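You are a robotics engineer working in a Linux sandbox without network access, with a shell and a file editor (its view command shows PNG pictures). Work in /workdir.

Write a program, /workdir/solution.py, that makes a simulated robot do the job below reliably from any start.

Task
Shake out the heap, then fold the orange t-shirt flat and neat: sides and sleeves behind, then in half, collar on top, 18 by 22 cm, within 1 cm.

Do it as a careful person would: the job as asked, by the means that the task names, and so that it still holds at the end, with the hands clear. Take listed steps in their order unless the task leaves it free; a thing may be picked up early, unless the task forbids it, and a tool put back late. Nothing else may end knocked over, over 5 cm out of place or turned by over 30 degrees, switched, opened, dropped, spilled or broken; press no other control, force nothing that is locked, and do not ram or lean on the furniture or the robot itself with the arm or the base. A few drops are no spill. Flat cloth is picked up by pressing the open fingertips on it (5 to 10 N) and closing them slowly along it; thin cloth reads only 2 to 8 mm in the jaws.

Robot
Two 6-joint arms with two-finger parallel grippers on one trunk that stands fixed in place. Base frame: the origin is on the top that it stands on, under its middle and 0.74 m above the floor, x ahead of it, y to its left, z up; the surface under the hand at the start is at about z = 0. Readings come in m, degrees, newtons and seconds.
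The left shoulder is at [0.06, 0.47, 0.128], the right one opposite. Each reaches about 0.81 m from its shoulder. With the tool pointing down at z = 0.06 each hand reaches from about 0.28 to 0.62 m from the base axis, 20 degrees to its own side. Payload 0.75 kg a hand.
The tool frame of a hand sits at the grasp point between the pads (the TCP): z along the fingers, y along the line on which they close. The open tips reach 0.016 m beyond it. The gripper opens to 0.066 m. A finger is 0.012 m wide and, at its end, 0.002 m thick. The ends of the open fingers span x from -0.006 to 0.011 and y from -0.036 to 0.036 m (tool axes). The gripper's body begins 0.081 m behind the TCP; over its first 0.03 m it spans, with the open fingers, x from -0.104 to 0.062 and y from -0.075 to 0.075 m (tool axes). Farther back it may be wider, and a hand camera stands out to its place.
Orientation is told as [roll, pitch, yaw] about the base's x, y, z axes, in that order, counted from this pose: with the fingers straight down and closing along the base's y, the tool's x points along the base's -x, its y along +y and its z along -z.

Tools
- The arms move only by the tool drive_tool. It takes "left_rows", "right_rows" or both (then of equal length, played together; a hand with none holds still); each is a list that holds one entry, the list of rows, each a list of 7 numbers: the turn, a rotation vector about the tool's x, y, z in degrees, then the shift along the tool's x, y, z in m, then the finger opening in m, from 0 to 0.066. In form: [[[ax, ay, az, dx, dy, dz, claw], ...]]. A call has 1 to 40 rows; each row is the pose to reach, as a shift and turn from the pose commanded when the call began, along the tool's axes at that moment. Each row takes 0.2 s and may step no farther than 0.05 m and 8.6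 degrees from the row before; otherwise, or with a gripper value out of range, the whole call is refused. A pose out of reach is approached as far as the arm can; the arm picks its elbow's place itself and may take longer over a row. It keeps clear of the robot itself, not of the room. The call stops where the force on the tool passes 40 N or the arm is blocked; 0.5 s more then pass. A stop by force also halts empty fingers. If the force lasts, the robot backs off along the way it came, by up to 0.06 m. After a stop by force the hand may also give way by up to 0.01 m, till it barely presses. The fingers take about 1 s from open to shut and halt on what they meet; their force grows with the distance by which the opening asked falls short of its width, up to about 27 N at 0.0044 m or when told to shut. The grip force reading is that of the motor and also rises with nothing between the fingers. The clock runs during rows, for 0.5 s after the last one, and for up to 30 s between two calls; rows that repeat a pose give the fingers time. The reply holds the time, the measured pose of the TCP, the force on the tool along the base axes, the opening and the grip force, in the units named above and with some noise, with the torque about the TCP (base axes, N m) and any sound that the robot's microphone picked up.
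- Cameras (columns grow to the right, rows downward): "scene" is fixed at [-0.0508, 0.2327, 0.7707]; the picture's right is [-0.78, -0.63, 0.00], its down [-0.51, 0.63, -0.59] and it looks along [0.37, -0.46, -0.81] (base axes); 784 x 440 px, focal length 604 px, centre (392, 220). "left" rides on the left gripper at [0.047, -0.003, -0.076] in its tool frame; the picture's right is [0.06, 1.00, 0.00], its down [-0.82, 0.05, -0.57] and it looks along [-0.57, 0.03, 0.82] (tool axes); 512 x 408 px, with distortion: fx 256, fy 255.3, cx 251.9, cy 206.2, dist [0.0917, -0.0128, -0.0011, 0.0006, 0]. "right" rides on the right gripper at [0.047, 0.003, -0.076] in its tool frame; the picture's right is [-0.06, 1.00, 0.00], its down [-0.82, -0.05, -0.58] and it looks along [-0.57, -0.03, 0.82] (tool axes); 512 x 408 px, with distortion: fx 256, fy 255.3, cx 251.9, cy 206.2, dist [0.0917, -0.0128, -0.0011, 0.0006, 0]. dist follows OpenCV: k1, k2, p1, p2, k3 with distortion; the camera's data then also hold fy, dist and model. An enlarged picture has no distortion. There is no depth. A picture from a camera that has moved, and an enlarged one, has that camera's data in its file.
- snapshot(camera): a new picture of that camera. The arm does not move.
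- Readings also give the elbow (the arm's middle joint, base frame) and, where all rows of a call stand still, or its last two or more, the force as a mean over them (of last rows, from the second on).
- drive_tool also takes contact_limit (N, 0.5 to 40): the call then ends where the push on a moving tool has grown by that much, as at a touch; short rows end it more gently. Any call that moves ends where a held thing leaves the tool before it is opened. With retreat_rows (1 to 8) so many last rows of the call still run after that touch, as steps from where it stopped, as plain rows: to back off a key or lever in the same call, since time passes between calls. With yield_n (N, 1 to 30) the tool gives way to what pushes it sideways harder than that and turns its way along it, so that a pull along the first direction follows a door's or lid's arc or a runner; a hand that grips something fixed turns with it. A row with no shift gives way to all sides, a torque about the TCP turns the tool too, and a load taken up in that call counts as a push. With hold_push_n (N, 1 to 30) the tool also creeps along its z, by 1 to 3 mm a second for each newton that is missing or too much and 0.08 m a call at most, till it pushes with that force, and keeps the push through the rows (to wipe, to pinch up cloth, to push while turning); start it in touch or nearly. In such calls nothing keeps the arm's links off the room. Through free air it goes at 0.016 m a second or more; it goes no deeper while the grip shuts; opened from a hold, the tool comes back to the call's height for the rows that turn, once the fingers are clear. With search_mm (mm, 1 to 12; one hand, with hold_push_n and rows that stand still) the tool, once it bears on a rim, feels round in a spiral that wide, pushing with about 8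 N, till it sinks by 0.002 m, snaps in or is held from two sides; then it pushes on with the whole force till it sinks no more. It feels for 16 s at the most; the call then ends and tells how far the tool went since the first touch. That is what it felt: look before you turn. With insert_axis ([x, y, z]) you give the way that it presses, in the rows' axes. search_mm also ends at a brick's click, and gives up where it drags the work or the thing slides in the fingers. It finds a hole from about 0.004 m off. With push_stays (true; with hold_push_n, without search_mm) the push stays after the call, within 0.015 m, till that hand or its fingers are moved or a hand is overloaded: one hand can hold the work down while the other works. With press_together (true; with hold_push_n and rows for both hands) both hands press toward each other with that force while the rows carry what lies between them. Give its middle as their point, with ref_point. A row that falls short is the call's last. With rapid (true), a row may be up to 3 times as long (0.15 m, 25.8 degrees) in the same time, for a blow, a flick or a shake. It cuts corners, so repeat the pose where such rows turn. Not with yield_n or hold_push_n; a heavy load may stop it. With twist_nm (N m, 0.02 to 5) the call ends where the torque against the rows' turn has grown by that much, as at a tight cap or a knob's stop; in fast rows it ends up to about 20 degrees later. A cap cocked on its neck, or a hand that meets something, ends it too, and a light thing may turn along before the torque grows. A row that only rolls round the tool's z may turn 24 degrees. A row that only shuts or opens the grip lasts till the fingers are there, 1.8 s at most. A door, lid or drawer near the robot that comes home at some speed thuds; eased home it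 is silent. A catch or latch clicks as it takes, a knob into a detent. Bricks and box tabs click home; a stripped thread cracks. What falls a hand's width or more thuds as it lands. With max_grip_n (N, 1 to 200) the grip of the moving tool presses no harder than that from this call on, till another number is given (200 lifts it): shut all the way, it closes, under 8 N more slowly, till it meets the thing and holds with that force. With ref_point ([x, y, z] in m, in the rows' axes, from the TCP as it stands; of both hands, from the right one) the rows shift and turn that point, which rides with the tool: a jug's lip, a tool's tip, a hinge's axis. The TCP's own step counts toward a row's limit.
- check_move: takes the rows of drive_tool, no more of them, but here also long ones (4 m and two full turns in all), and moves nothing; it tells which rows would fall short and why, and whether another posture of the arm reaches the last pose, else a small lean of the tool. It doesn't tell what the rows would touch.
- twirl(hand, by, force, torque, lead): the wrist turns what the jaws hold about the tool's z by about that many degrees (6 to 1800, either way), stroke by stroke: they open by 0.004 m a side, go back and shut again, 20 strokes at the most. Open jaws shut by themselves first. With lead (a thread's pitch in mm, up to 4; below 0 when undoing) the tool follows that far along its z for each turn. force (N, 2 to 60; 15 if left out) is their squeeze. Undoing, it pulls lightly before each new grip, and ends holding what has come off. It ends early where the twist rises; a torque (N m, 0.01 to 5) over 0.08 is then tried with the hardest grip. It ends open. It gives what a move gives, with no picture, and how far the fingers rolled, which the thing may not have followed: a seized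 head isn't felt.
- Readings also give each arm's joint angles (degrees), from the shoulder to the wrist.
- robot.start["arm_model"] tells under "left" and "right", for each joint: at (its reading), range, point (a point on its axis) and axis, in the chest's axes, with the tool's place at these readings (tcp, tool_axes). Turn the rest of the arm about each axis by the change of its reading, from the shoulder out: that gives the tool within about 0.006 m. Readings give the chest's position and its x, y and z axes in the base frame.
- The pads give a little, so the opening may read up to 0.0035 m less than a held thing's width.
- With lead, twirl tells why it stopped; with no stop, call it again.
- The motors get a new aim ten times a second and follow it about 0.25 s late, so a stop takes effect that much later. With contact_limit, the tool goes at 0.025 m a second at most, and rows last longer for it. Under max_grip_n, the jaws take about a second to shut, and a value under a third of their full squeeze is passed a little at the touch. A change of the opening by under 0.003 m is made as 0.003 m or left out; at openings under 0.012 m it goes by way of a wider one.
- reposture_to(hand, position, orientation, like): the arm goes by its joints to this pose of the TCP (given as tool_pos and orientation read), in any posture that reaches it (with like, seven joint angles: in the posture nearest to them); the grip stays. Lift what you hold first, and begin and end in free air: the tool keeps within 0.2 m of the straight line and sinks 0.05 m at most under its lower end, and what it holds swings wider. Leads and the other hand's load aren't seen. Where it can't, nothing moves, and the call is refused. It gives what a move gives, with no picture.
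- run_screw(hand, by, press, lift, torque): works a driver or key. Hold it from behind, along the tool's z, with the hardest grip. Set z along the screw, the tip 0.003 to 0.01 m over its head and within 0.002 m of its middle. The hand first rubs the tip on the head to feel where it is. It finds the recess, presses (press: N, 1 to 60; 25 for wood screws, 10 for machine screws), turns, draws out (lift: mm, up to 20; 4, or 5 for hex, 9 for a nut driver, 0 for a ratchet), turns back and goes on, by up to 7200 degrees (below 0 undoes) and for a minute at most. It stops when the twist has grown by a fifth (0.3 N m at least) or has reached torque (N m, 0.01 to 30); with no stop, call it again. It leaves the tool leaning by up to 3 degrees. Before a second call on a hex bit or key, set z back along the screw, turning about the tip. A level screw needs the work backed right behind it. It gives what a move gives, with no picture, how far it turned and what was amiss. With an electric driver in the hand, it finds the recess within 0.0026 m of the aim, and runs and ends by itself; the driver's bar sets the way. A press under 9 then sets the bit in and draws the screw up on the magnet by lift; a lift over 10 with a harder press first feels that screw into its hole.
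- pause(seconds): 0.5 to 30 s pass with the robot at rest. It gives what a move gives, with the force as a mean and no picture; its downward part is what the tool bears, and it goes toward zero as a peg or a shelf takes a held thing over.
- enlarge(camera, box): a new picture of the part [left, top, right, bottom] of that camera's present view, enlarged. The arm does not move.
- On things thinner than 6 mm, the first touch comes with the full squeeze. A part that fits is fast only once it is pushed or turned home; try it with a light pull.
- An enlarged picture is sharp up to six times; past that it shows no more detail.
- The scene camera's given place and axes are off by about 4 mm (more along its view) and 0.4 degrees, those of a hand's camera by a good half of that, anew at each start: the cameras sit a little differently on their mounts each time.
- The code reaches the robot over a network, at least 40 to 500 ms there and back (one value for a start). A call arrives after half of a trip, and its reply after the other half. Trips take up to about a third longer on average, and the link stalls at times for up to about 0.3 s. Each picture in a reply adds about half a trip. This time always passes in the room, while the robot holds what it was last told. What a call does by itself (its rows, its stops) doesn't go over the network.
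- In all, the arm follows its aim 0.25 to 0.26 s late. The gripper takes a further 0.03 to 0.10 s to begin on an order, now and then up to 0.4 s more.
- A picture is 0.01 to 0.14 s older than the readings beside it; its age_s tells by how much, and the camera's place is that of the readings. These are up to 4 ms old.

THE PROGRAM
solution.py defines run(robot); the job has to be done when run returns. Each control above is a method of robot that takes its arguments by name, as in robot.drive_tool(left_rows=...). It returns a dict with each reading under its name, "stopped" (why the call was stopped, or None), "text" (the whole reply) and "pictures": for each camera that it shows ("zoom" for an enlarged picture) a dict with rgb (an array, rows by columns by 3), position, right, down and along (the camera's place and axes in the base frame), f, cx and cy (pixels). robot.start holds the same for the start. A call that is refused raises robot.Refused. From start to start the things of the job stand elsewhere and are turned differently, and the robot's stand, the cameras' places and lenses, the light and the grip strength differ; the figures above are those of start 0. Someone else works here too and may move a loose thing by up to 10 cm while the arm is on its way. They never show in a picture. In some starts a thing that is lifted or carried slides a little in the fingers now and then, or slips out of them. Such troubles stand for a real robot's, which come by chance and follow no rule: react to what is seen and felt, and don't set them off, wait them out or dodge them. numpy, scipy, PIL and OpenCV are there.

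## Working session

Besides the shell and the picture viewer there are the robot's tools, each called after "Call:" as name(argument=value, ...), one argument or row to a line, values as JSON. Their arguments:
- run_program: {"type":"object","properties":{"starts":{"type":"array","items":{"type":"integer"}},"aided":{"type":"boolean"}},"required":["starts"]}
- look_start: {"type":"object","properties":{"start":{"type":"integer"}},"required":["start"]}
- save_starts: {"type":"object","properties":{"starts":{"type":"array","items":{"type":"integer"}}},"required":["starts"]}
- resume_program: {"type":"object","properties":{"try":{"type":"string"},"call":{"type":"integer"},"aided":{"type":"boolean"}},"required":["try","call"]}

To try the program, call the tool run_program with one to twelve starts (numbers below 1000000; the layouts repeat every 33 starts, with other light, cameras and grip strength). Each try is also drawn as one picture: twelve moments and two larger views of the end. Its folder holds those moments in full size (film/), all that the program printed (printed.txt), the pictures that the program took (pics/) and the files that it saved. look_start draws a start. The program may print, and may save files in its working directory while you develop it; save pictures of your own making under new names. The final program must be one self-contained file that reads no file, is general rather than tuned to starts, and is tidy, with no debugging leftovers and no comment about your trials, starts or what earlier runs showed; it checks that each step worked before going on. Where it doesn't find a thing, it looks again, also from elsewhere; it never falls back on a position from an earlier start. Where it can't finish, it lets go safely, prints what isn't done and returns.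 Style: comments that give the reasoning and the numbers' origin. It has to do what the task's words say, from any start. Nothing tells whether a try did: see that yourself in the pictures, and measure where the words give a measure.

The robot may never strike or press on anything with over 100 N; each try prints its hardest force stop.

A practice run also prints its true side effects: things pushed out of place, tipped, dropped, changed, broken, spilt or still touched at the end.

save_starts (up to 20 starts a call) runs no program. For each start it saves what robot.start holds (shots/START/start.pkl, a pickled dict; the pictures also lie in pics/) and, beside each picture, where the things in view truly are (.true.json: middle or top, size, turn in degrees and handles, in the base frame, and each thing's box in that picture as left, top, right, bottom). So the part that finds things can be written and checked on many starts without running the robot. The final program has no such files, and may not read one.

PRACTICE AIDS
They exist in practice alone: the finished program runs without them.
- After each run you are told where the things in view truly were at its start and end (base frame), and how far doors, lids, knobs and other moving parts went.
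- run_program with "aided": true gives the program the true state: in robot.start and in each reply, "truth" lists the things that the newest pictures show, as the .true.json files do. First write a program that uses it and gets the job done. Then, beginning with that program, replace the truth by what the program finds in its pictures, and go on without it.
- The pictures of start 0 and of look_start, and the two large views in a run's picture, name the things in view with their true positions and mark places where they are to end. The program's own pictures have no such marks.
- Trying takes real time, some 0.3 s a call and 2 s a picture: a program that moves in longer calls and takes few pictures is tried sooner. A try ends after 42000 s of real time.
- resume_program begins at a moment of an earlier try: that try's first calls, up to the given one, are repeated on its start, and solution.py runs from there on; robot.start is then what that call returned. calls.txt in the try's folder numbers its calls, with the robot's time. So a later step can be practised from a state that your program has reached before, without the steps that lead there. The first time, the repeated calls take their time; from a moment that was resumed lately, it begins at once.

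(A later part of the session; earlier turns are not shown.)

```bash
cd /workdir; cat src/d_see.py src/e_eyes.py src/f_shape.py dev/harness.py dev/lib.py dev/zoom.py dev/dry.py dev/mont.py
```

```text
# ---------------------------------------------------------------- seeing the shirt

MAP = Grid(0.002, (0.03, 0.60), (-0.402, 0.402))
CLOTH = 0.004                             # the height of the shirt's edge over the table
POLE = 0.045                              # the radius of the trunk's foot


def grown(mask, metres):
    return cv2.dilate(mask.astype(np.uint8), disc(metres / MAP.cell)) > 0


def shrunk(mask, metres):
    return ~grown(~mask, metres)


def largest(mask):
    labels, count = ndimage.label(mask)
    return labels == 1 + np.argmax(np.bincount(labels.ravel())[1:]) if count else mask


def hull(mask):
    filled = np.zeros(mask.shape, np.uint8)
    if mask.any():
        cv2.fillConvexPoly(filled, cv2.convexHull(cv2.findNonZero(mask.astype(np.uint8))), 1)
    return filled > 0


def wood_levels(colour, free):
    """The wood's colour, carried on smoothly under the shirt; None if too little wood shows."""
    colour, free = colour[1::3, 1::3], free[1::3, 1::3]
    x, y = np.moveaxis(MAP.xy[1::3, 1::3] - [0.3, 0.0], -1, 0)
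    terms = np.dstack([np.ones(x.shape), x, y, x * x, x * y, y * y])
    if free.sum() < 150:
        return None

    def trend(values, wood):
        return terms @ np.linalg.solve(terms[wood].T @ terms[wood] + np.diag([0, 0.1, 0.1, 0.02, 0.02, 0.02]),
                                       terms[wood].T @ values[wood])

    # The shirt has less blue than the wood, so the palest cells are wood.
    yellow = colour[..., 0]
    wood = free & (yellow < np.percentile(yellow[free], 20) + 0.13)
    for _ in range(4):
        over = yellow - trend(yellow, wood)
        wood = free & (over < 0.08) & (over > -0.25)
        if wood.sum() < 50:
            return None
    smooth = trend(colour, wood)
    smooth += blur((colour - smooth) * wood[..., None], 4) / (blur(wood, 4)[..., None] + 0.02)
    return cv2.resize(smooth.astype(np.float32), MAP.shape[::-1])


def shirt_score(view, near, height=CLOTH):
    """For each cell 0 on wood, about 1 on the shirt and nan where hidden; and where it is white."""
    rgb, clear = view.on_table(MAP, height)
    r, g, b = np.moveaxis(blur(np.log(rgb + 3), 0.6), -1, 0)
    colour = np.dstack([g - b, r - g, g])
    grey = grown(shrunk(r - b < 0.2, 0.004), 0.010)
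    wood = wood_levels(colour, clear & ~grey & ~near)
    if wood is None:
        return np.full(MAP.shape, np.nan, np.float32), np.zeros(MAP.shape, bool)
    yellow, red, light = np.moveaxis(colour - wood, -1, 0)
    # log(green / blue) is 0.33 higher on the shirt, less where glare pales both. In strong light
    # the shirt's red and green reach the picture's ceiling: it is then brighter and less red.
    blown = 1.3 * np.clip(-red, 0, 0.15) * np.clip(light / 0.08, 0, 1)
    blown += near * np.clip(light - 0.05, 0, 0.18) * np.clip((0.10 - red) / 0.06, 0, 1)
    score = (np.maximum(yellow, 0) + blown) / np.clip(0.9 * wood[..., 0], 0.2, 0.33)
    white = clear & (r - b < 0.3) & (yellow + red < -0.15) & (light > -0.05)
    return np.where(clear & ~grey, score, np.nan).astype(np.float32), white


class Sight:
    """The shirt's footprint from several views.

    A single view smears what is high over the table behind it, so a cell counts as shirt only if
    two views in three show it so. Each round keeps the last one's shirt out of the wood's model.
    """

    def __init__(self, views):
        near = np.zeros(MAP.shape, bool)
        for _ in range(4):
            scores, white = map(np.array, zip(*(shirt_score(view, near) for view in views)))
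            seen = np.isfinite(scores).sum(0)
            ranked = np.sort(np.nan_to_num(scores, nan=9.0), 0)
            self.score = np.where(seen >= 2, np.take_along_axis(ranked, seen[None] // 3, 0)[0], 0.0)
            # A blurred edge lies where the score is half of what the cloth beside it has.
            level = np.clip(0.5 * cv2.dilate(blur(self.score, 1.0), disc(0.008 / MAP.cell)), 0.22, 0.6)
            cloth = largest(grown(shrunk(self.score > level, 0.004), 0.004))
            self.white = grown(shrunk(white.sum(0) >= np.maximum(2, seen), 0.004), 0.004)
            self.white &= shrunk(grown(cloth, 0.05), 0.045) & (np.linalg.norm(MAP.xy, axis=2) > POLE + 0.02)
            self.mask = ndimage.binary_fill_holes(cloth | (grown(self.white, 0.012) & shrunk(grown(cloth, 0.05), 0.05)))
            likely = grown(shrunk((np.nan_to_num(scores) > 0.3).sum(0) >= np.maximum(2, seen / 2), 0.002), 0.008)
            near = grown(hull(largest(likely | self.mask)), 0.008)
        self.area = self.mask.sum() * MAP.cell ** 2


class Eyes:
    """Surveys of the table with both hands' cameras and the scene camera."""

    # Places and orientations of the left hand, mirrored for the right: as high as the wrist's range
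    # allows, and such that the fingers hide another part of the table each time.
    STANDS = [((0.20, 0.30, 0.355), (0, 6, -70)), ((0.20, 0.14, 0.38), (-20, 12, 0)),
              ((0.33, 0.13, 0.31), (-15, 10, 0)), ((0.42, 0.17, 0.27), (0, 0, -115))]

    def __init__(self, hands):
        self.hands, self.calibration, self.calibrated = hands, Calibration(hands.arms), False

    def stand(self, number, side):
        position, orientation = self.STANDS[number]
        return np.multiply(position, (1, SIGN[side], 1)), np.multiply(orientation, (SIGN[side], 1, SIGN[side]))

    def go(self, number):
        goals = {side: self.stand(number, side) for side in SIDES}
        self.hands.travel({side: pose(p, attitude(*o)) for side, (p, o) in goals.items()}, true=False)

    def look(self):
        views = []
        for number in range(len(self.STANDS)):
            self.go(number)
            views += [self.hands.view(camera) for camera in SIDES + ("scene",) * (number == 0)]
        self.matches = self.calibration.update(views, not self.calibrated)
        self.calibrated, self.views = True, views
        return Sight(views)


# ---------------------------------------------------------------- the shirt's shape

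def outline(mask):
    rim = max(cv2.findContours(mask.astype(np.uint8), cv2.RETR_EXTERNAL, cv2.CHAIN_APPROX_NONE)[0], key=len)
    return MAP.place(rim[:, 0, ::-1])


def line_fit(t, values):
    """Slope and intercept of a line through most of the points."""
    weight = np.ones(len(t))
    for _ in range(5):
        line = np.polyfit(t, values, 1, w=weight)
        weight = 1 / np.hypot(1, (values - np.polyval(line, t)) / 0.003)
    return line


class Layout:
    """Coordinates on a shirt whose hem lies away from the robot (far 1) or toward it (far -1).

    u runs from the hem toward the collar, v from the middle line to the robot's left. The sides'
    edges over the first `plain` metres give the direction.
    """

    def __init__(self, sight, plain=0.17, far=1):
        self.sight, self.far, self.points = sight, far, MAP.xy[sight.mask]
        rim = outline(sight.mask)
        left, right = (rim[np.argmax(rim @ [far, 0.5 * SIGN[side]])] for side in SIDES)
        self.set_axes((left + right) / 2, far * across(unit(left - right)))
        us = np.arange(0.04, plain, 0.004)
        for _ in range(3):
            lines = np.array([line_fit(us, SIGN[side] * self.edge(side, us)) for side in SIDES])
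            self.half = np.polyval(lines[0] - lines[1], us.mean()) / 2
            slope, middle = lines.mean(0)
            hem = np.median(self.hem(middle + np.linspace(-0.8, 0.8, 15) * self.half))
            self.set_axes(self.xy(hem, middle), unit(self.u + slope * self.v))
        self.length = self.cells[:, 0].max()

    def set_axes(self, origin, u):
        self.origin, self.u, self.v = origin, u, -self.far * across(u)
        self.cells = self.uv(self.points)

    def uv(self, xy):
        return (xy - self.origin) @ np.array([self.u, self.v]).T

    def xy(self, u, v):
        return self.origin + np.multiply.outer(u, self.u) + np.multiply.outer(v, self.v)

    def extent(self, axis, sign, places):
        """How far the cloth goes along one axis, at these places on the other; 0 where there is none."""
        found = [sign * self.cells[np.abs(self.cells[:, 1 - axis] - place) < 0.002, axis] for place in np.ravel(places)]
        return np.reshape([f.max() + MAP.cell / 4 if len(f) else 0.0 for f in found], np.shape(places))

    def edge(self, side, u):
        return self.extent(1, SIGN[side], u)

    def top(self, v):
        return self.extent(0, 1, v)

    def hem(self, v):
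        return -self.extent(0, -1, v)
# development only: logging proxy, state for resuming, pictures
import os, re, time, pickle, warnings, traceback
warnings.simplefilter('ignore')
np.set_printoptions(precision=3,suppress=True,linewidth=220)
START=int(re.search(r'start(\d+)',os.getcwd()).group(1)) if re.search(r'start(\d+)',os.getcwd()) else -1
def log(*a):
    with open('log.txt','a') as f: print(*a,file=f)
class Proxy:
    def __init__(s,robot):
        s._r=robot; s.start=robot.start; s.Refused=robot.Refused; s.n=0; s.hands=None; s.eyes=None; s.truth=robot.start.get('truth'); s.T0=time.time(); s.arm_start=robot.start
    def __getattr__(s,name):
        f=getattr(s._r,name)
        def call(**kw):
            t0=time.time(); r=f(**kw); s.n+=1
            if r.get('truth'): s.truth=r['truth']
            if 'left_tool_pos' in r:
                h=s.hands; opts={k:v for k,v in kw.items() if not k.endswith('_rows')}
                n=max([len(v[0]) for k,v in kw.items() if k.endswith('_rows')]+[0])
                log(f"#{s.n} {name} rows={n} {opts if name=='drive_tool' else ''} t={r['time']} real={time.time()-t0:.0f}/{time.time()-s.T0:.0f} stopped={r['stopped']}", *[l[:150] for l in r['text'].split('\n') if 'reach' in l or 'sound' in l][:2])
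                if h is not None:
                    old=h.state; h.state=r
                    for side in SIDES:
                        if name!='drive_tool' or side+'_rows' in kw:
                            log(f"    {side[0]} tips {tips(h.where(side))*1000} off {((tips(h.where(side))-tips(h.aimed(side)))*1000).round(1)} F {r[side+'_force']} w {r[side+'_width']} {r[side+'_finger_force']} lag {np.degrees(h.aim[side]-h.joints(side)).round(1)}")
                    h.state=old
                    with open('moves.pkl','ab') as g: pickle.dump((s.n,kw,{k:v for k,v in r.items() if k!='pictures'},dict(h.aim)),g)
                    if s.eyes is not None:
                        os.makedirs('state',exist_ok=True); c=s.eyes.calibration
                        pickle.dump(dict(start={k:v for k,v in s.arm_start.items() if k!='pictures'},state={k:v for k,v in r.items() if k!='pictures'},aim=h.aim,opening=h.opening,mean=c.mean,information=c.information,calibrated=s.eyes.calibrated),open(f'state/{s.n}.pkl','wb'))
            return r
        return call
def setup(robot,resume=None):
    P=Proxy(robot)
    if 'arm_model' not in robot.start:
        st=pickle.load(open(f'/workdir/runs/{resume[0]}/state/{resume[1]}.pkl','rb')); P.start=P.arm_start=st['start']; P.n=resume[1]
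    hands=Hands(P); eyes=Eyes(hands); P.hands=hands; P.eyes=eyes
    if 'arm_model' not in robot.start:
        hands.state,hands.aim,hands.opening=st['state'],st['aim'],st['opening']
        c=eyes.calibration; c.mean,c.information,eyes.calibrated=st['mean'],st['information'],st['calibrated']
        for side,arm in hands.arms.items(): arm.offset=c.mean[c.FIRST[side]:c.FIRST[side]+6].copy()
    return P,hands,eyes
def fused(views,grid=None,height=None):
    grid=grid or MAP
    st=np.array([np.where(u[...,None],r*(150/np.median(v.rgb[::4,::4,1])),np.nan) for v in views for r,u in [v.on_table(grid,CLOTH if height is None else height)]])
    st[np.broadcast_to((redness(st)<0.12)[...,None]&(st[...,1:2]<150),st.shape)]=np.nan
    return np.clip(np.nan_to_num(np.nanmedian(st,0))*0.9,0,255).astype(np.uint8)
def keep(P,eyes,sight,tag,marks=()):
    name=f'look{P.n:03d}_{tag}'
    pickle.dump(dict(views=[dict(v.__dict__,rgb=cv2.imencode('.png',v.rgb)[1],clear=cv2.imencode('.png',v.clear)[1]) for v in eyes.views],truth=P.truth),open(name+'.pkl','wb'))
    im=fused(eyes.views).copy()
    c,_=cv2.findContours(sight.mask.astype(np.uint8),cv2.RETR_EXTERNAL,cv2.CHAIN_APPROX_NONE)
    for k in c: im[k[::3,0,1],k[::3,0,0]]=(0,0,255)
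    for x in (0.1,0.2,0.3,0.4,0.5):
        for y in (-0.3,-0.2,-0.1,0,0.1,0.2,0.3):
            r,cc=MAP.index((x,y)).round().astype(int); im[r,cc-1:cc+2]=im[r-1:r+2,cc]=(0,90,0)
    for m in marks: cv2.circle(im,tuple(MAP.index(m[:2]).round().astype(int)[::-1].tolist()),3,(0,255,0),1)
    if P.truth:
        t=P.truth[0]
        for m in list(t['own_corners'])+[t['neck']]: cv2.circle(im,tuple(MAP.index(m[:2]).round().astype(int)[::-1].tolist()),2,(255,0,255),-1)
        log('   truth',{k:t[k] for k in t if k not in('name','box')})
    cv2.putText(im,f"{START} {name} {'open' if P.truth and P.truth[0].get('lies_open') else ''}",(3,12),0,0.45,(0,0,0))
    cv2.imwrite(name+'.png',im[:,:,::-1]); log(f'   {name} area {sight.area:.4f} matches {eyes.matches} offsets',*[np.degrees(a.offset).round(1) for a in eyes.hands.arms.values()])
def load_look(path):
    d=pickle.load(open(path,'rb')); vs=[]
    for e in d['views']:
        v=View.__new__(View); v.__dict__=dict(e,rgb=cv2.imdecode(e['rgb'],-1),clear=cv2.imdecode(e['clear'],-1)); vs.append(v)
    return vs,d['truth']
import glob, sys, pickle, time
sys.path.insert(0,'/workdir/dev')
for _f in sorted(glob.glob('/workdir/src/*.py')): exec(compile(open(_f).read(),_f,'exec'))
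from vis import grid as tile
np.set_printoptions(precision=3,suppress=True,linewidth=190)
def mkview(d):
    h=d['cam']
    if h=='scene': return View(h,d['pic'])
    v=View(h,d['pic'],np.radians(d['read'][h+'_joint angles'])[JOINTS]); v.mask_fingers(pose(d['read'][h+'_tool_pos'],attitude(*d['read'][h+'_orientation']))); return v
def u8(a): return np.clip(a,0,255).astype(np.uint8)
def cm(v,lo,hi): return cv2.applyColorMap(u8((np.nan_to_num(v,nan=lo)-lo)/(hi-lo)*255),cv2.COLORMAP_TURBO)[:,:,::-1].copy()
exec(open('/workdir/dev/harness.py').read())
import sys,warnings; sys.path.insert(0,'/workdir/dev')
from lib import *
# zoom.py x0 x1 y0 y1 height cols viewindex|f files...
x0,x1,y0,y1,h=map(float,sys.argv[1:6]); cols=int(sys.argv[6]); g=Grid(max((y1-y0)*cols/1600,0.0005),(x0,x1),(y0,y1)); ims=[]
for f in sys.argv[8:]:
    vs,t=load_look(f)
    for k in sys.argv[7].split(','):
        if k=='f': im=fused(vs,g,h)
        else:
            rgb,u=vs[int(k)].on_table(g,h); im=u8(rgb*u[...,None])
        L=im[...,1].astype(np.float32); im=u8(im*0.9+(1.2*(L-blur(L,0.012/g.cell)))[...,None])
        if t:
            for m in list(t[0]['own_corners'])+[t[0]['neck']]: cv2.circle(im,tuple(g.index(m[:2]).round().astype(int)[::-1].tolist()),3,(255,0,255),-1)
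        for x in np.arange(0,0.6,0.05):
            for y in np.arange(-0.35,0.36,0.05): cv2.circle(im,tuple(g.index((x,y)).round().astype(int)[::-1].tolist()),1,(0,90,0),-1)
        cv2.putText(im,f.replace('runs/','')[:-4],(3,12),0,0.45,(0,0,0)); ims.append(im)
tile(ims,cols)
# dry run of an experiment: a fake robot that checks row limits; looks come from saved files
import sys,os; sys.path.insert(0,'/workdir/dev')
from lib import *
os.chdir('/workdir'); exec(open(sys.argv[1]).read()); files=[os.path.abspath(f) for f in sys.argv[2:]]; os.chdir('/tmp')
st=pickle.load(open('/workdir/runs/012_start5/state/33.pkl','rb'))
class Fake:
    start=st['start']; Refused=RuntimeError; rows=0
    def reply(s):
        r=dict(st['state'],stopped=None,text='')
        for side in SIDES:
            q=s.hands.aim[side]; r[side+'_joint angles']=np.insert(np.degrees(q),2,0); r[side+'_width']=max(s.hands.opening[side],0.004)
        return r
    def reposture_to(s,**k): return s.reply()
    def drive_tool(s,**k):
        lim=3 if k.get('rapid') else 1
        for n,v in k.items():
            if n.endswith('_rows'):
                Ts=[np.eye(4)]+[pose(r[3:6],rotation(np.radians(r[:3]))) for r in v[0]]; g=np.array([gap(a,b) for a,b in zip(Ts,Ts[1:])]).max(0)
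                assert g[0]<0.05*lim and g[1]<8.6*lim and len(v[0])<=40,(g,len(v[0]))
        s.rows+=len(v[0]) if n.endswith('_rows') else 0
        return s.reply()
def get(f):
    if f.endswith(".sight"): s=Sight.__new__(Sight); s.__dict__=pickle.load(open(f,"rb")); return s
    return Sight(load_look(f)[0])
sights={f:get(f) for f in set(files)}
for START in range(12):
    fk=Fake(); it=iter(files)
    def setup(robot,resume=None):
        hands=Hands(fk); fk.hands=hands; eyes=Eyes(hands)
        def look():
            for k in range(4): eyes.go(k)
            return sights[next(it)]
        eyes.look=look; return fk,hands,eyes
    keep=lambda *a:None; log=lambda *a:None
    t0=time.time()
    try: run(fk); print(START,'ok',fk.rows,round(time.time()-t0,1))
    except Exception: print(START,traceback.format_exc()[-700:])
import sys
from PIL import Image, ImageDraw
def mont(files, out='/tmp/m.png', cols=3, w=640):
    ims=[]
    for f in files:
        im=Image.open(f).convert('RGB'); s=w/im.size[0]
        im=im.resize((w,int(im.size[1]*s)),Image.LANCZOS)
        d=ImageDraw.Draw(im); t='/'.join(f.split('/')[-3:]); d.rectangle([0,0,6*len(t)+4,12],fill=(0,0,0)); d.text((2,0),t,fill=(255,255,0)); ims.append(im)
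    rows=[ims[i:i+cols] for i in range(0,len(ims),cols)]
    H=sum(max(i.size[1] for i in r) for r in rows)
    m=Image.new('RGB',(w*min(cols,len(ims)),H)); y=0
    for r in rows:
        for k,i in enumerate(r): m.paste(i,(k*w,y))
        y+=max(i.size[1] for i in r)
    m.save(out)
if __name__=='__main__':
    mont(sys.argv[3:],cols=int(sys.argv[1]),w=int(sys.argv[2]))
```

```bash
cd /workdir; cat dev/x3.py; echo -----------; cat dev/x4.py; echo ----------; cat dev/x5.py; tail -5 solution.py
```

```text
def heap_ends(sight):
    o=outline(sight.mask); d=np.linalg.norm(o[:,None]-o[None],axis=2); i,j=np.unravel_index(d.argmax(),d.shape)
    if o[i,1]<o[j,1]: i,j=j,i
    axis=unit(o[i]-o[j]); cells=MAP.xy[sight.mask]; out={}
    for side,k,s in(('left',i,1),('right',j,-1)):
        part=cells[((o[k]-cells)@axis*s<0.03)&(np.linalg.norm(cells-o[k],axis=1)<0.05)]
        out[side]=(part.mean(0),-s*axis)
    return out
def pinch(hands,goals,opening,above=0.10,slide=None):
    goals={s:hands.nearest(s,T) for s,T in goals.items()}
    low={s:shifted(T,UP*0.008*abs(T[2,0])) for s,T in goals.items()}
    hands.travel({s:shifted(T,UP*above) for s,T in goals.items()},opening)
    hands.follow({s:[(shifted(T,UP*0.02),opening),(T,opening)] for s,T in low.items()},0.025)
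    hands.follow({s:[(shifted(T,np.r_[slide.get(s,(0,0)),0] if slide else 0),0.0)] for s,T in low.items()},max_grip_n=25)
    log('PINCH',{s:hands.state[s+'_width'] for s in goals})
def both(x,half,z,lean,fwd=0,w=0.0,y=0.0):
    return {s:(grip((x,y+SIGN[s]*half),z,(0,-SIGN[s]),(fwd,-SIGN[s]*lean)),w) for s in SIDES}
def route(*pts): return {s:[p[s] for p in pts] for s in pts[0]}
def here(hands,by=(0,0,0),w=None,sides=SIDES): return {s:(shifted(hands.aimed(s),by),hands.opening[s] if w is None else w) for s in sides}
def arc(a,b,height,z0,z1,n=6):
    t=np.linspace(0,np.pi,n+1)[1:]
    return [(a+(b-a)*(1-np.cos(k))/2,z0+(z1-z0)*k/np.pi+height*np.sin(k),k/np.pi) for k in t]
def release(hands,sides,w=0.035):
    log('HELD',{s:hands.state[s+'_width'] for s in sides})
    hands.follow(route(here(hands,w=w,sides=sides),here(hands,(0,0,0.09),w,sides)),0.03)
def stage1(P,hands,eyes):
    for s in SIDES: hands.place(s,*eyes.stand(0,s))
    sight=eyes.look(); ends=heap_ends(sight); keep(P,eyes,sight,'heap',[e[0] for e in ends.values()])
    pinch(hands,{s:grip(p,-0.001,f,15*f) for s,(p,f) in ends.items()},0.045,0.13)
    hands.follow(route(here(hands,(0,0,0.10)),both(0.30,0.17,0.30,30),both(0.32,0.23,0.45,50)),0.045)
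    hands.follow(route(*[both(x,0.23,z,50) for x,z in [(0.38,0.41),(0.28,0.46)]*2+[(0.34,0.44)]]),0.125,25,rapid=True)
    hands.follow(route(both(0.55,0.235,0.36,35,20),both(0.54,0.235,0.29,30,10),both(0.46,0.235,0.19,20),both(0.28,0.235,0.025,15)),0.035)
    release(hands,SIDES,0.045)
def unflop(P,hands,eyes,V):
    sight=eyes.look(); F=Layout(sight); vv=np.linspace(-0.12,0.12,25); a,b=line_fit(vv,F.top(vv)); v=V['v']
    um=0.42-0.47*(v-0.06)-V['in']; pts={s:F.xy(2*b+0.012+1.4*a*SIGN[s]*v-um,SIGN[s]*v) for s in SIDES}
    keep(P,eyes,sight,'flop',pts.values()); log('flop',F.origin,F.u,F.half,a,b)
    f={s:-SIGN[s]*F.v for s in SIDES}
    pinch(hands,{s:grip(pts[s],0.004,f[s],20*f[s]) for s in SIDES},0.035)
    x=F.origin[0]-um-V['drag']; y=F.origin[1]*0.5; log('to x',x)
    hands.follow({s:[(grip(p,z,f[s],20*f[s]),0.0) for p,z,t in arc(pts[s],np.array([x+0.02,y+SIGN[s]*(v+V['out'])]),0.07,0.01,0.035)]+[(grip((x,y+SIGN[s]*(v+V['out'])),0.015,(0,-SIGN[s]),(0,-SIGN[s]*20)),0.0)] for s in SIDES},0.025)
    release(hands,SIDES)
def plan_hem(F,s,line,kind):
    k=SIGN[s]; inward=-k*F.v; e=float(F.edge(s,0.03))
    if kind=='u': u,v,f,l0,l1,use=0.028,e-0.012,inward,20*inward,-5*inward,0.0
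    if kind=='in': u,v,f,l0,l1,use=0.02,e-0.02,-F.u,-15*F.u,-15*F.u,0.012
    if kind=='edge': u,v,f,l0,l1,use=0.02,e-0.005,-F.u,-15*F.u,-15*F.u,0.013
    return dict(a=F.xy(u,k*v),b=F.xy(u,k*(2*line-(v-use)+0.008)),f=f,l0=l0,l1=l1,h=0.8*(v-line),slide=inward*0.012*(kind=='edge'))
def plan_sleeve(F,s,line,kind):
    k=SIGN[s]; inward=-k*F.v; d=np.array([-0.1,k*1.0]); reach=F.cells@d; sl=F.cells[:,0]>0.2; tip=reach[sl].max(); u,v=F.cells[sl&(reach>tip-0.035)].mean(0)*[1,k]
    if kind=='far': f,l0,l1,use=-inward,-15*inward,-25*inward,0.0
    if kind=='u': f,l0,l1,use=inward,20*inward,-15*inward,0.0
    if kind=='v': f,l0,l1,use=-F.u,10*inward*0,-25*inward,0.012; v-=0.005
    return dict(a=F.xy(u,k*v),b=F.xy(u,k*(2*line-(v-use)+0.008)),f=f,l0=l0,l1=l1,h=0.7*(v-line),slide=(0,0))
def carry(hands,plans):
    log('PLAN',plans)
    pinch(hands,{s:grip(p['a'],-0.001,p['f'],p['l0']) for s,p in plans.items()},0.03,0.07,{s:p['slide'] for s,p in plans.items()})
    hands.follow({s:[(grip(q,z,p['f'],p['l0']+t*(p['l1']-p['l0'])),0.0) for q,z,t in arc(p['a']+p['slide'],p['b'],p['h'],0.014,0.02,8)] for s,p in plans.items()},0.025)
    release(hands,list(plans),0.03)
def edges(F): 
    us=np.arange(0.02,0.39,0.04); log('EDGES',*[(F.edge(s,us)*1000).round().astype(int) for s in SIDES])
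def sides(P,hands,eyes,V):
    sight=eyes.look(); F=Layout(sight); keep(P,eyes,sight,'flat'); log('flat half',F.half,'length',F.length,F.origin,F.u,sight.area)
    if F.length<0.38: return None
    line=0.088
    for s,(hem,sleeve) in zip(SIDES,V['sides']):
        other=SIDES[s=='left']; H,S=plan_hem(F,s,line,hem),plan_sleeve(F,s,line,sleeve)
        if sleeve=='far': eyes.go(1); carry(hands,{s:H,other:S})
        else: eyes.go(0); carry(hands,{s:H}); carry(hands,{s:S})
        sight=eyes.look(); keep(P,eyes,sight,'side_'+hem+'_'+sleeve,[H['a'],H['b'],S['a'],S['b']]); F.points=MAP.xy[sight.mask]; F.set_axes(F.origin,F.u); edges(F)
    return sight
def half(P,hands,eyes,sight,V):
    F=Layout(sight,0.35); log('strip half',F.half,'length',F.length); plans={}
    for s in SIDES:
        k=SIGN[s]; f=-k*F.v; v=min(float(F.edge(s,0.36))-0.016,0.08); u=float(F.top(k*v))-V['top']
        plans[s]=dict(a=F.xy(u,k*v),b=F.xy(F.length-u+0.01,k*v),f=f,l0=25*f,l1=25*f,h=0.12,slide=(0,0))
    pinch(hands,{s:grip(p['a'],0.0,p['f'],p['l0']) for s,p in plans.items()},0.04)
    hands.follow({s:[(grip(q,z,p['f'],p['l0']),0.0) for q,z,t in arc(p['a'],p['b'],p['h'],0.014,0.03,8)] for s,p in plans.items()},0.035)
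    release(hands,SIDES)
    sight=eyes.look(); keep(P,eyes,sight,'end',[p[k] for p in plans.values() for k in 'ab']); log('rect',np.array(cv2.minAreaRect(MAP.xy[sight.mask].astype(np.float32))[1]))
def run(robot):
    P,hands,eyes=setup(robot); n=START%12
    V=dict(v=(0.10,0.115)[n%2],drag=(0.035,0.02)[n//2%2],out=(0.0,0.008)[n//6],top=(0.012,0.022)[n%2]); V['in']=0.03
    h=('u','in','edge'); sl=('far','u','v','far')
    V['sides']=[(h[n%3],sl[n//3]),(h[(n+1)%3],sl[n//3])]
    log(V)
    stage1(P,hands,eyes); unflop(P,hands,eyes,V); sight=sides(P,hands,eyes,V)
    if sight: half(P,hands,eyes,sight,V)
-----------

def heap_ends(sight):
    o=outline(sight.mask); d=np.linalg.norm(o[:,None]-o[None],axis=2); i,j=np.unravel_index(d.argmax(),d.shape)
    if o[i,1]<o[j,1]: i,j=j,i
    axis=unit(o[i]-o[j]); cells=MAP.xy[sight.mask]; out={}
    for side,k,s in(('left',i,1),('right',j,-1)):
        part=cells[((o[k]-cells)@axis*s<0.03)&(np.linalg.norm(cells-o[k],axis=1)<0.05)]
        out[side]=(part.mean(0),-s*axis)
    return out
def pinch(hands,goals,opening,above=0.10,slide=None):
    goals={s:hands.nearest(s,T) for s,T in goals.items()}
    low={s:shifted(T,UP*0.008*abs(T[2,0])) for s,T in goals.items()}
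    hands.travel({s:shifted(T,UP*above) for s,T in goals.items()},opening)
    hands.follow({s:[(shifted(T,UP*0.02),opening),(T,opening)] for s,T in low.items()},0.025)
    hands.follow({s:[(shifted(T,np.r_[slide.get(s,(0,0)),0] if slide else 0),0.0)] for s,T in low.items()},max_grip_n=25)
    log('PINCH',{s:hands.state[s+'_width'] for s in goals})
def both(x,half,z,lean,fwd=0,w=0.0,y=0.0):
    return {s:(grip((x,y+SIGN[s]*half),z,(0,-SIGN[s]),(fwd,-SIGN[s]*lean)),w) for s in SIDES}
def route(*pts): return {s:[p[s] for p in pts] for s in pts[0]}
def here(hands,by=(0,0,0),w=None,sides=SIDES): return {s:(shifted(hands.aimed(s),by),hands.opening[s] if w is None else w) for s in sides}
def arc(a,b,height,z0,z1,n=6):
    t=np.linspace(0,np.pi,n+1)[1:]
    return [(a+(b-a)*(1-np.cos(k))/2,z0+(z1-z0)*k/np.pi+height*np.sin(k),k/np.pi) for k in t]
def release(hands,sides,w=0.035):
    log('HELD',{s:hands.state[s+'_width'] for s in sides})
    hands.follow(route(here(hands,w=w,sides=sides),here(hands,(0,0,0.09),w,sides)),0.03)
def stage1(P,hands,eyes,V):
    for s in SIDES: hands.place(s,*eyes.stand(0,s))
    sight=eyes.look(); ends=heap_ends(sight); keep(P,eyes,sight,'heap',[e[0] for e in ends.values()])
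    pinch(hands,{s:grip(p,-0.001,f,15*f) for s,(p,f) in ends.items()},0.045,0.13)
    hands.follow(route(here(hands,(0,0,0.10)),both(0.30,0.17,0.30,30),both(0.32,0.23,0.45,50)),0.045)
    hands.follow(route(*[both(x,0.23,z,50) for x,z in [(0.38,0.41),(0.28,0.46)]*2+[(0.34,0.44)]]),0.125,25,rapid=True)
    x=V['x0']
    hands.follow(route(both(x+0.06,0.235,0.42,50),both(x,0.235,0.38,45),both(x,0.235,0.36,45)),0.03)
    hands.follow(route(both(x+0.005,0.235,0.30,35),both(x+0.11,0.235,0.175,20),both(x+0.20,0.235,0.11,15),both(x+V['run'],0.235,0.025,15)),0.035)
    release(hands,SIDES,0.045)
def turn(P,hands,eyes,V):
    sight=eyes.look(); F=Layout(sight,far=-1); fold=np.median(F.top(np.linspace(-0.1,0.1,9))); log('under',F.origin,F.u,F.half,fold); G={}; R={}; slide={}; marks=[]
    for s in SIDES:
        k=SIGN[s]; inward=-k*F.v; e=float(F.edge(s,0.035)); h=float(F.hem(k*(e-0.025)))
        if V['hem']=='v': u,v,f,l0,l1=h+0.014,e-0.005,F.u,10*F.u,40*F.u; slide[s]=0.01*inward
        if V['hem']=='u': u,v,f,l0,l1=h+0.005,e-0.014,inward,20*inward,20*inward+30*F.u; slide[s]=0.01*F.u
        if V['hem']=='d': f=unit(inward-F.u); u,v,l0=h+0.012,e-0.012,10*f; l1=10*inward+35*F.u; slide[s]=0.008*unit(inward+F.u)
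        a=F.xy(u,k*v); marks.append(a); G[s]=grip(a,-0.001,f,l0); a=a+slide[s]; vv=F.uv(a)[1]+k*V['out']; end=(0.57-F.origin[0])/F.u[0]; H=V['H']
        R[s]=[(grip(F.xy(uu,vv),z,f,l0+t*(l1-l0)),0.0) for uu,z,t in[(u+0.03,0.06,0),(0.13,0.8*H,0),(0.24,H,0.1),(end-0.14,0.9*H,0.5),(end-0.02,0.05,1),(end,0.022,1)]]
    keep(P,eyes,sight,'under',marks); eyes.go(0)
    pinch(hands,G,0.03,0.08,slide); hands.follow(R,0.035); log('HELD',{s:hands.state[s+'_width'] for s in SIDES})
    hands.follow(route(here(hands,w=0.03),here(hands,(-0.01,0,0.05),0.03),here(hands,(-0.06,0,0.12),0.03)),0.03)
def draw(P,hands,eyes,V):
    sight=eyes.look(); F=Layout(sight); log('turned',F.origin,F.u,F.half,F.length,sight.area); G={}; R={}; slide={}; marks=[]; v=V['v']
    for s in SIDES:
        k=SIGN[s]; inward=-k*F.v; a=F.xy(float(F.top(k*v))-0.007,k*v); marks.append(a); G[s]=grip(a,-0.001,inward,25*inward); slide[s]=-0.008*F.u
    keep(P,eyes,sight,'turned',marks)
    if F.length<0.3: return False
    pinch(hands,G,0.03,0.08,slide); x=0.095+0.47*(v-0.06)+0.01; y=F.origin[1]*0.5; w=np.linalg.norm(marks[0]-marks[1])/2+V['out']
    hands.follow(route(here(hands,(-0.02,0,0.03)),both(x+0.04,w,V['lift'],25,y=y),both(x,w,0.016,25,y=y)),0.025)
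    release(hands,SIDES,0.03); return True
def plan_hem(F,s,line,kind):
    k=SIGN[s]; inward=-k*F.v; e=float(F.edge(s,0.03))
    if kind=='u': u,v,f,l0,l1,use=0.028,e-0.012,inward,20*inward,-5*inward,0.0
    if kind=='in': u,v,f,l0,l1,use=0.02,e-0.02,-F.u,-15*F.u,-15*F.u,0.012
    if kind=='edge': u,v,f,l0,l1,use=0.02,e-0.005,-F.u,-15*F.u,-15*F.u,0.013
    return dict(a=F.xy(u,k*v),b=F.xy(u,k*(2*line-(v-use)+0.008)),f=f,l0=l0,l1=l1,h=0.8*(v-line),slide=inward*0.012*(kind=='edge'))
def plan_sleeve(F,s,line,kind):
    k=SIGN[s]; inward=-k*F.v; d=np.array([-0.1,k*1.0]); reach=F.cells@d; sl=F.cells[:,0]>0.2; tip=reach[sl].max(); u,v=F.cells[sl&(reach>tip-0.035)].mean(0)*[1,k]
    if kind=='far': f,l0,l1,use=-inward,-15*inward,-25*inward,0.0
    if kind=='u': f,l0,l1,use=inward,20*inward,-15*inward,0.0
    if kind=='v': f,l0,l1,use=-F.u,10*inward*0,-25*inward,0.012; v-=0.005
    return dict(a=F.xy(u,k*v),b=F.xy(u,k*(2*line-(v-use)-0.015)),f=f,l0=l0,l1=l1,h=0.7*(v-line),slide=(0,0))
def carry(hands,plans):
    log('PLAN',plans)
    pinch(hands,{s:grip(p['a'],-0.001,p['f'],p['l0']) for s,p in plans.items()},0.03,0.07,{s:p['slide'] for s,p in plans.items()})
    hands.follow({s:[(grip(q,z,p['f'],p['l0']+t*(p['l1']-p['l0'])),0.0) for q,z,t in arc(p['a']+p['slide'],p['b'],p['h'],0.014,0.02,8)] for s,p in plans.items()},0.025)
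    release(hands,list(plans),0.03)
def edges(F): 
    us=np.arange(0.02,0.39,0.04); log('EDGES',*[(F.edge(s,us)*1000).round().astype(int) for s in SIDES])
def sides(P,hands,eyes,V):
    sight=eyes.look(); F=Layout(sight); keep(P,eyes,sight,'flat'); log('flat half',F.half,'length',F.length,F.origin,F.u,sight.area)
    if F.length<0.38: return None
    line=0.088
    for s,(hem,sleeve) in zip(SIDES,V['sides']):
        other=SIDES[s=='left']; H,S=plan_hem(F,s,line,hem),plan_sleeve(F,s,line,sleeve)
        if sleeve=='far': eyes.go(1); carry(hands,{s:H,other:S})
        else: eyes.go(0); carry(hands,{s:H}); carry(hands,{s:S})
        sight=eyes.look(); keep(P,eyes,sight,'side_'+hem+'_'+sleeve,[H['a'],H['b'],S['a'],S['b']]); F.points=MAP.xy[sight.mask]; F.set_axes(F.origin,F.u); edges(F)
    return sight
def half(P,hands,eyes,sight,V):
    F=Layout(sight,0.35); log('strip half',F.half,'length',F.length); plans={}
    for s in SIDES:
        k=SIGN[s]; f=-k*F.v; v=min(float(F.edge(s,0.36))-0.016,0.08); u=float(F.top(k*v))-V['top']
        plans[s]=dict(a=F.xy(u,k*v),b=F.xy(F.length-u+0.01,k*v),f=f,l0=25*f,l1=25*f,h=0.12,slide=(0,0))
    pinch(hands,{s:grip(p['a'],0.0,p['f'],p['l0']) for s,p in plans.items()},0.04)
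    hands.follow({s:[(grip(q,z,p['f'],p['l0']),0.0) for q,z,t in arc(p['a'],p['b'],p['h'],0.014,0.03,8)] for s,p in plans.items()},0.035)
    release(hands,SIDES)
    sight=eyes.look(); keep(P,eyes,sight,'end',[p[k] for p in plans.values() for k in 'ab']); log('rect',np.array(cv2.minAreaRect(MAP.xy[sight.mask].astype(np.float32))[1]))
def run(robot):
    P,hands,eyes=setup(robot); n=START%12
    V=dict(x0=(0.085,0.07)[n//6],run=(0.27,0.255)[n//3%2],hem='vud'[n%3],H=(0.16,0.21)[n%2],out=0.003,v=(0.085,0.115)[n//2%2],lift=(0.03,0.05)[n%2],top=(0.008,0.018)[n%2])
    h=('edge','u'); sl=('far','u','v','v')
    V['sides']=[(h[n%2],sl[n//3]),(h[(n+1)%2],sl[n//3])]
    log(V)
    stage1(P,hands,eyes,V); turn(P,hands,eyes,V)
    if draw(P,hands,eyes,V):
        sight=eyes.look(); keep(P,eyes,sight,'flat')
----------

def heap_ends(sight):
    o=outline(sight.mask); d=np.linalg.norm(o[:,None]-o[None],axis=2); i,j=np.unravel_index(d.argmax(),d.shape)
    if o[i,1]<o[j,1]: i,j=j,i
    axis=unit(o[i]-o[j]); cells=MAP.xy[sight.mask]; out={}
    for side,k,s in(('left',i,1),('right',j,-1)):
        part=cells[((o[k]-cells)@axis*s<0.03)&(np.linalg.norm(cells-o[k],axis=1)<0.05)]
        out[side]=(part.mean(0),-s*axis)
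    return out
def pinch(hands,goals,opening,above=0.10,slide=None):
    goals={s:hands.nearest(s,T) for s,T in goals.items()}
    low={s:shifted(T,UP*0.008*abs(T[2,0])) for s,T in goals.items()}
    hands.travel({s:shifted(T,UP*above) for s,T in goals.items()},opening)
    hands.follow({s:[(shifted(T,UP*0.02),opening),(T,opening)] for s,T in low.items()},0.025)
    hands.follow({s:[(shifted(T,np.r_[slide.get(s,(0,0)),0] if slide else 0),0.0)] for s,T in low.items()},max_grip_n=25)
    log('PINCH',{s:hands.state[s+'_width'] for s in goals})
def both(x,half,z,lean,fwd=0,w=0.0,y=0.0):
    return {s:(grip((x,y+SIGN[s]*half),z,(0,-SIGN[s]),(fwd,-SIGN[s]*lean)),w) for s in SIDES}
def route(*pts): return {s:[p[s] for p in pts] for s in pts[0]}
def here(hands,by=(0,0,0),w=None,sides=SIDES): return {s:(shifted(hands.aimed(s),by),hands.opening[s] if w is None else w) for s in sides}
def arc(a,b,height,z0,z1,n=6):
    t=np.linspace(0,np.pi,n+1)[1:]
    return [(a+(b-a)*(1-np.cos(k))/2,z0+(z1-z0)*k/np.pi+height*np.sin(k),k/np.pi) for k in t]
def release(hands,sides,w=0.035):
    log('HELD',{s:hands.state[s+'_width'] for s in sides})
    hands.follow(route(here(hands,w=w,sides=sides),here(hands,(0,0,0.09),w,sides)),0.03)
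def stage1(P,hands,eyes):
    for s in SIDES: hands.place(s,*eyes.stand(0,s))
    sight=eyes.look(); ends=heap_ends(sight); keep(P,eyes,sight,'heap',[e[0] for e in ends.values()])
    pinch(hands,{s:grip(p,-0.001,f,15*f) for s,(p,f) in ends.items()},0.045,0.13)
    hands.follow(route(here(hands,(0,0,0.10)),both(0.30,0.17,0.30,30),both(0.32,0.23,0.45,50)),0.045)
    hands.follow(route(*[both(x,0.23,z,50) for x,z in [(0.38,0.41),(0.28,0.46)]*2+[(0.34,0.44)]]),0.125,25,rapid=True)
    hands.follow(route(both(0.55,0.235,0.36,35,20),both(0.54,0.235,0.29,30,10),both(0.46,0.235,0.19,20),both(0.28,0.235,0.025,15)),0.035)
    release(hands,SIDES,0.045)
def wipe(hands,strokes,z,opening=0.0,**opt):
    # strokes: side -> (a,b,facing,lean)
    hands.travel({s:grip(a,0.08,f,l) for s,(a,b,f,l) in strokes.items()},opening)
    hands.follow({s:[(grip(a,0.03,f,l),opening),(grip(a,z,f,l),opening)] for s,(a,b,f,l) in strokes.items()},0.025)
    hands.follow({s:[(grip(b,z,f,l),opening)] for s,(a,b,f,l) in strokes.items()},0.02,**opt)
    hands.follow(route(here(hands,(0,0,0.09),sides=list(strokes))),0.03)
def pin(hands,s,xy):
    f=np.array([0,-SIGN[s]]); hands.travel({s:grip(xy,0.08,f,30*f)},0.0); hands.follow({s:[(grip(xy,0.03,f,30*f),0.0),(grip(xy,0.0,f,30*f),0.0)]},0.025)
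def unflop(P,hands,eyes,n):
    sight=eyes.look(); F=Layout(sight); vv=np.linspace(-0.12,0.12,25); a,b=line_fit(vv,F.top(vv))
    mat=lambda v: 0.42-0.47*(abs(v)-0.06) if abs(v)>0.05 else 0.405
    spot=lambda v,inset: F.xy(2*b+0.012+1.4*a*v-mat(v)+inset,v)
    goal=lambda v,more: np.array([F.origin[0]-mat(v)-more,F.origin[1]*0.5+v])
    f={s:-SIGN[s]*F.v for s in SIDES}; v=0.10 if n==11 else 0.085
    keep(P,eyes,sight,'flop',[spot(v,0),spot(-v,0)]); eyes.go(0)
    if n<3: wipe(hands,{s:(spot(SIGN[s]*v,0.014),goal(SIGN[s]*v,0.02),f[s],25*f[s]) for s in SIDES},(0.009,0.010,0.004)[n],**({'hold_push_n':2} if n==1 else {}))
    elif n==3:
        pin(hands,'left',F.xy(0.07,0.0)); wipe(hands,{'right':(spot(0,0.012),goal(0,-0.01),-F.u,15*F.u)},0.006,0.066); hands.follow(route(here(hands,(0,0,0.09),sides=['left'])))
    elif n<7:
        for s,o in(SIDES[::-1],SIDES):
            k=SIGN[s]; pin(hands,o,F.xy(0.06,k*0.03)); wipe(hands,{s:(spot(k*v,-0.015 if n==6 else 0.014),goal(k*v,0.015),f[s],20*f[s])},(0.006,0.009,0.006)[n-4],**({'hold_push_n':2} if n==5 else {}))
            hands.follow(route(here(hands,(0,0,0.09),sides=[o])))
            if s=='right': keep(P,eyes,eyes.look(),'one')
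            eyes.go(0)
    else:
        z,tilt,sl={7:(0.004,0,0.018),8:(0.007,0,0.018),9:(0.006,8,0.018),10:(0.006,8,-0.012),11:(0.008,15,0.018)}[n]
        pts={s:spot(SIGN[s]*v,0.002) for s in SIDES}; lean={s:20*f[s]-tilt*F.u for s in SIDES}
        pinch(hands,{s:grip(pts[s],z,f[s],lean[s]) for s in SIDES},0.04,slide={s:sl*F.u for s in SIDES})
        hands.follow({s:[(grip(p,z,f[s],20*f[s]),0.0) for p,z,t in arc(pts[s]+sl*F.u,goal(SIGN[s]*v,0.0),0.08,0.012,0.035)]+[(grip(goal(SIGN[s]*v,0.02),0.015,f[s],20*f[s]),0.0)] for s in SIDES},0.025)
        release(hands,SIDES)
    keep(P,eyes,eyes.look(),'flat')
def run(robot):
    P,hands,eyes=setup(robot); n=START%12
    stage1(P,hands,eyes); unflop(P,hands,eyes,n)
        release(hands,SIDES)
    keep(P,eyes,eyes.look(),'flat')
def run(robot):
    P,hands,eyes=setup(robot); n=START%12
    stage1(P,hands,eyes); unflop(P,hands,eyes,n)
```

Call:
run_program(
  starts=[0,1,2,3,4,5,6,7,8,9,10,11],
  aided=true,
)

```text
start 0: the program ran to its end; ended at 77 s after 53 calls; force stops 0; side effects: child tee is still touched; picture: runs/015_start0/film.png
truly, at the start (base frame, m): orange t-shirt middle [0.208, -0.078, 0.032], its own corners (two of the hem, then the upper outer ends) [[0.128, -0.077, 0.001], [0.201, -0.074, 0.001], [0.249, -0.18, 0.001], [0.159, 0.003, 0.001]], the middle of its top edge [0.29, -0.107, 0.005], 21% lying open
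truly, at the end (base frame, m): orange t-shirt middle [0.147, -0.014, 0.007], its own corners (two of the hem, then the upper outer ends) [[0.342, 0.127, 0.002], [0.315, -0.188, 0.004], [0.07, -0.235, 0.004], [0.086, 0.216, 0.004]], the middle of its top edge [0.172, -0.014, 0.006], 68% lying open

start 1: the program ran to its end; ended at 93 s after 53 calls; force stops 0; side effects: child tee is still touched; picture: runs/015_start1/film.png
truly, at the start (base frame, m): orange t-shirt middle [0.302, 0.021, 0.032], its own corners (two of the hem, then the upper outer ends) [[0.228, -0.007, 0.001], [0.295, 0.022, 0.001], [0.379, -0.059, 0.001], [0.227, 0.078, 0.001]], the middle of its top edge [0.389, 0.024, 0.005], 21% lying open
truly, at the end (base frame, m): orange t-shirt middle [0.14, -0.013, 0.007], its own corners (two of the hem, then the upper outer ends) [[0.334, 0.126, 0.002], [0.307, -0.188, 0.003], [0.086, -0.238, 0.006], [0.066, 0.216, 0.011]], the middle of its top edge [0.161, -0.01, 0.006], 68% lying open

start 2: the program ran to its end; ended at 92 s after 53 calls; force stops 0; side effects: child tee is still touched; picture: runs/015_start2/film.png
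truly, at the start (base frame, m): orange t-shirt middle [0.203, 0.095, 0.032], its own corners (two of the hem, then the upper outer ends) [[0.125, 0.08, 0.001], [0.196, 0.097, 0.001], [0.265, 0.003, 0.001], [0.138, 0.164, 0.001]], the middle of its top edge [0.289, 0.083, 0.005], 20% lying open
truly, at the end (base frame, m): orange t-shirt middle [0.129, -0.027, 0.006], its own corners (two of the hem, then the upper outer ends) [[0.328, 0.116, 0.002], [0.296, -0.201, 0.007], [0.07, -0.251, 0.009], [0.062, 0.206, 0.012]], the middle of its top edge [0.149, -0.027, 0.006], 67% lying open

start 3: the program ran to its end; ended at 92 s after 56 calls; force stops 1, the hardest at 55 N; side effects: none; picture: runs/015_start3/film.png
truly, at the start (base frame, m): orange t-shirt middle [0.303, 0.026, 0.032], its own corners (two of the hem, then the upper outer ends) [[0.227, 0.002, 0.001], [0.295, 0.027, 0.001], [0.375, -0.058, 0.001], [0.23, 0.087, 0.001]], the middle of its top edge [0.389, 0.024, 0.005], 21% lying open
truly, at the end (base frame, m): orange t-shirt middle [0.354, 0.007, 0.006], its own corners (two of the hem, then the upper outer ends) [[0.555, 0.141, 0.008], [0.516, -0.177, 0.005], [0.271, -0.21, 0.003], [0.275, 0.234, 0.014]], the middle of its top edge [0.376, 0.01, 0.006], 68% lying open

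start 4: the program ran to its end; ended at 149 s after 78 calls; force stops 0; side effects: none; picture: runs/015_start4/film.png
truly, at the start (base frame, m): orange t-shirt middle [0.304, -0.003, 0.032], its own corners (two of the hem, then the upper outer ends) [[0.225, -0.01, 0.001], [0.297, 0.001, 0.001], [0.356, -0.1, 0.001], [0.247, 0.073, 0.001]], the middle of its top edge [0.388, -0.023, 0.005], 21% lying open
truly, at the end (base frame, m): orange t-shirt middle [0.304, -0.033, 0.005], its own corners (two of the hem, then the upper outer ends) [[0.502, 0.129, 0.012], [0.518, -0.177, 0.009], [0.202, -0.247, 0.005], [0.19, 0.154, 0.003]], the middle of its top edge [0.184, -0.062, 0.017], 81% lying open

start 5: the program ran to its end; ended at 129 s after 78 calls; force stops 0; side effects: none; picture: runs/015_start5/film.png
truly, at the start (base frame, m): orange t-shirt middle [0.22, 0.104, 0.032], its own corners (two of the hem, then the upper outer ends) [[0.144, 0.127, 0.001], [0.215, 0.109, 0.001], [0.232, -0.006, 0.001], [0.195, 0.195, 0.001]], the middle of its top edge [0.291, 0.054, 0.005], 20% lying open
truly, at the end (base frame, m): orange t-shirt middle [0.297, -0.027, 0.006], its own corners (two of the hem, then the upper outer ends) [[0.493, 0.133, 0.009], [0.492, -0.162, 0.002], [0.182, -0.226, 0.004], [0.181, 0.152, 0.01]], the middle of its top edge [0.19, -0.073, 0.024], 75% lying open

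start 6: the program ran to its end; ended at 133 s after 78 calls; force stops 0; side effects: none; picture: runs/015_start6/film.png
truly, at the start (base frame, m): orange t-shirt middle [0.315, -0.018, 0.032], its own corners (two of the hem, then the upper outer ends) [[0.236, -0.023, 0.001], [0.308, -0.014, 0.001], [0.365, -0.116, 0.001], [0.259, 0.059, 0.001]], the middle of its top edge [0.399, -0.04, 0.005], 20% lying open
truly, at the end (base frame, m): orange t-shirt middle [0.291, -0.023, 0.006], its own corners (two of the hem, then the upper outer ends) [[0.48, 0.144, 0.002], [0.502, -0.162, 0.003], [0.194, -0.23, 0.006], [0.177, 0.14, 0.003]], the middle of its top edge [0.185, -0.076, 0.023], 76% lying open

start 7: the program ran to its end; ended at 78 s after 54 calls; force stops 0; side effects: none; picture: runs/015_start7/film.png
truly, at the start (base frame, m): orange t-shirt middle [0.313, 0.021, 0.032], its own corners (two of the hem, then the upper outer ends) [[0.236, 0.004, 0.001], [0.306, 0.023, 0.001], [0.378, -0.069, 0.001], [0.247, 0.088, 0.001]], the middle of its top edge [0.4, 0.011, 0.005], 20% lying open
truly, at the end (base frame, m): orange t-shirt middle [0.216, -0.032, 0.008], its own corners (two of the hem, then the upper outer ends) [[0.404, -0.047, 0.004], [0.277, -0.13, 0.011], [0.191, -0.223, 0.017], [0.204, 0.209, 0.008]], the middle of its top edge [0.08, -0.009, 0.002], 64% lying open

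start 8: the program ran to its end; ended at 94 s after 54 calls; force stops 0; side effects: none; picture: runs/015_start8/film.png
truly, at the start (base frame, m): orange t-shirt middle [0.336, 0.028, 0.032], its own corners (two of the hem, then the upper outer ends) [[0.257, 0.04, 0.001], [0.33, 0.033, 0.001], [0.365, -0.078, 0.001], [0.297, 0.115, 0.001]], the middle of its top edge [0.413, -0.01, 0.005], 21% lying open
truly, at the end (base frame, m): orange t-shirt middle [0.219, -0.04, 0.009], its own corners (two of the hem, then the upper outer ends) [[0.404, -0.067, 0.004], [0.254, -0.192, 0.005], [0.195, -0.245, 0.015], [0.217, 0.188, 0.003]], the middle of its top edge [0.096, -0.015, 0.005], 63% lying open

start 9: the program ran to its end; ended at 99 s after 54 calls; force stops 0; side effects: none; picture: runs/015_start9/film.png
truly, at the start (base frame, m): orange t-shirt middle [0.279, 0.018, 0.032], its own corners (two of the hem, then the upper outer ends) [[0.2, 0.021, 0.001], [0.273, 0.022, 0.001], [0.318, -0.085, 0.001], [0.232, 0.1, 0.001]], the middle of its top edge [0.36, -0.013, 0.005], 21% lying open
truly, at the end (base frame, m): orange t-shirt middle [0.305, -0.018, 0.006], its own corners (two of the hem, then the upper outer ends) [[0.523, 0.132, 0.003], [0.502, -0.184, 0.002], [0.208, -0.23, 0.013], [0.302, 0.168, 0.004]], the middle of its top edge [0.197, -0.06, 0.019], 79% lying open

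start 10: the program ran to its end; ended at 87 s after 54 calls; force stops 0; side effects: none; picture: runs/015_start10/film.png
truly, at the start (base frame, m): orange t-shirt middle [0.337, 0.076, 0.032], its own corners (two of the hem, then the upper outer ends) [[0.263, 0.046, 0.001], [0.329, 0.077, 0.001], [0.415, -0.002, 0.001], [0.26, 0.131, 0.001]], the middle of its top edge [0.424, 0.081, 0.005], 21% lying open
truly, at the end (base frame, m): orange t-shirt middle [0.264, -0.013, 0.004], its own corners (two of the hem, then the upper outer ends) [[0.485, 0.137, 0.003], [0.476, -0.178, 0.002], [0.201, -0.224, 0.011], [0.178, 0.211, 0.015]], the middle of its top edge [0.073, -0.012, 0.002], 91% lying open

start 11: the program ran to its end; ended at 76 s after 54 calls; force stops 0; side effects: none; picture: runs/015_start11/film.png
truly, at the start (base frame, m): orange t-shirt middle [0.293, -0.008, 0.032], its own corners (two of the hem, then the upper outer ends) [[0.215, -0.023, 0.001], [0.286, -0.006, 0.001], [0.354, -0.101, 0.001], [0.229, 0.061, 0.001]], the middle of its top edge [0.379, -0.021, 0.005], 21% lying open
truly, at the end (base frame, m): orange t-shirt middle [0.322, -0.016, 0.005], its own corners (two of the hem, then the upper outer ends) [[0.538, 0.132, 0.002], [0.518, -0.183, 0.003], [0.221, -0.226, 0.012], [0.327, 0.177, 0.005]], the middle of its top edge [0.226, -0.054, 0.009], 80% lying open
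```

```bash
cd /workdir; rm -f /tmp/m.png; python3 dev/mont.py 4 402 $(for i in 0 1 2 3 4 5 6 7 8 9 10 11; do ls runs/015_start$i/look*_flat.png 2>/dev/null; done); ls runs/015_start10
```

```text
calls.txt
film
film.png
log.txt
look015_heap.pkl
look015_heap.png
look035_flop.pkl
look035_flop.png
look054_flat.pkl
look054_flat.png
moves.pkl
pics
printed.txt
solution.py
state
```

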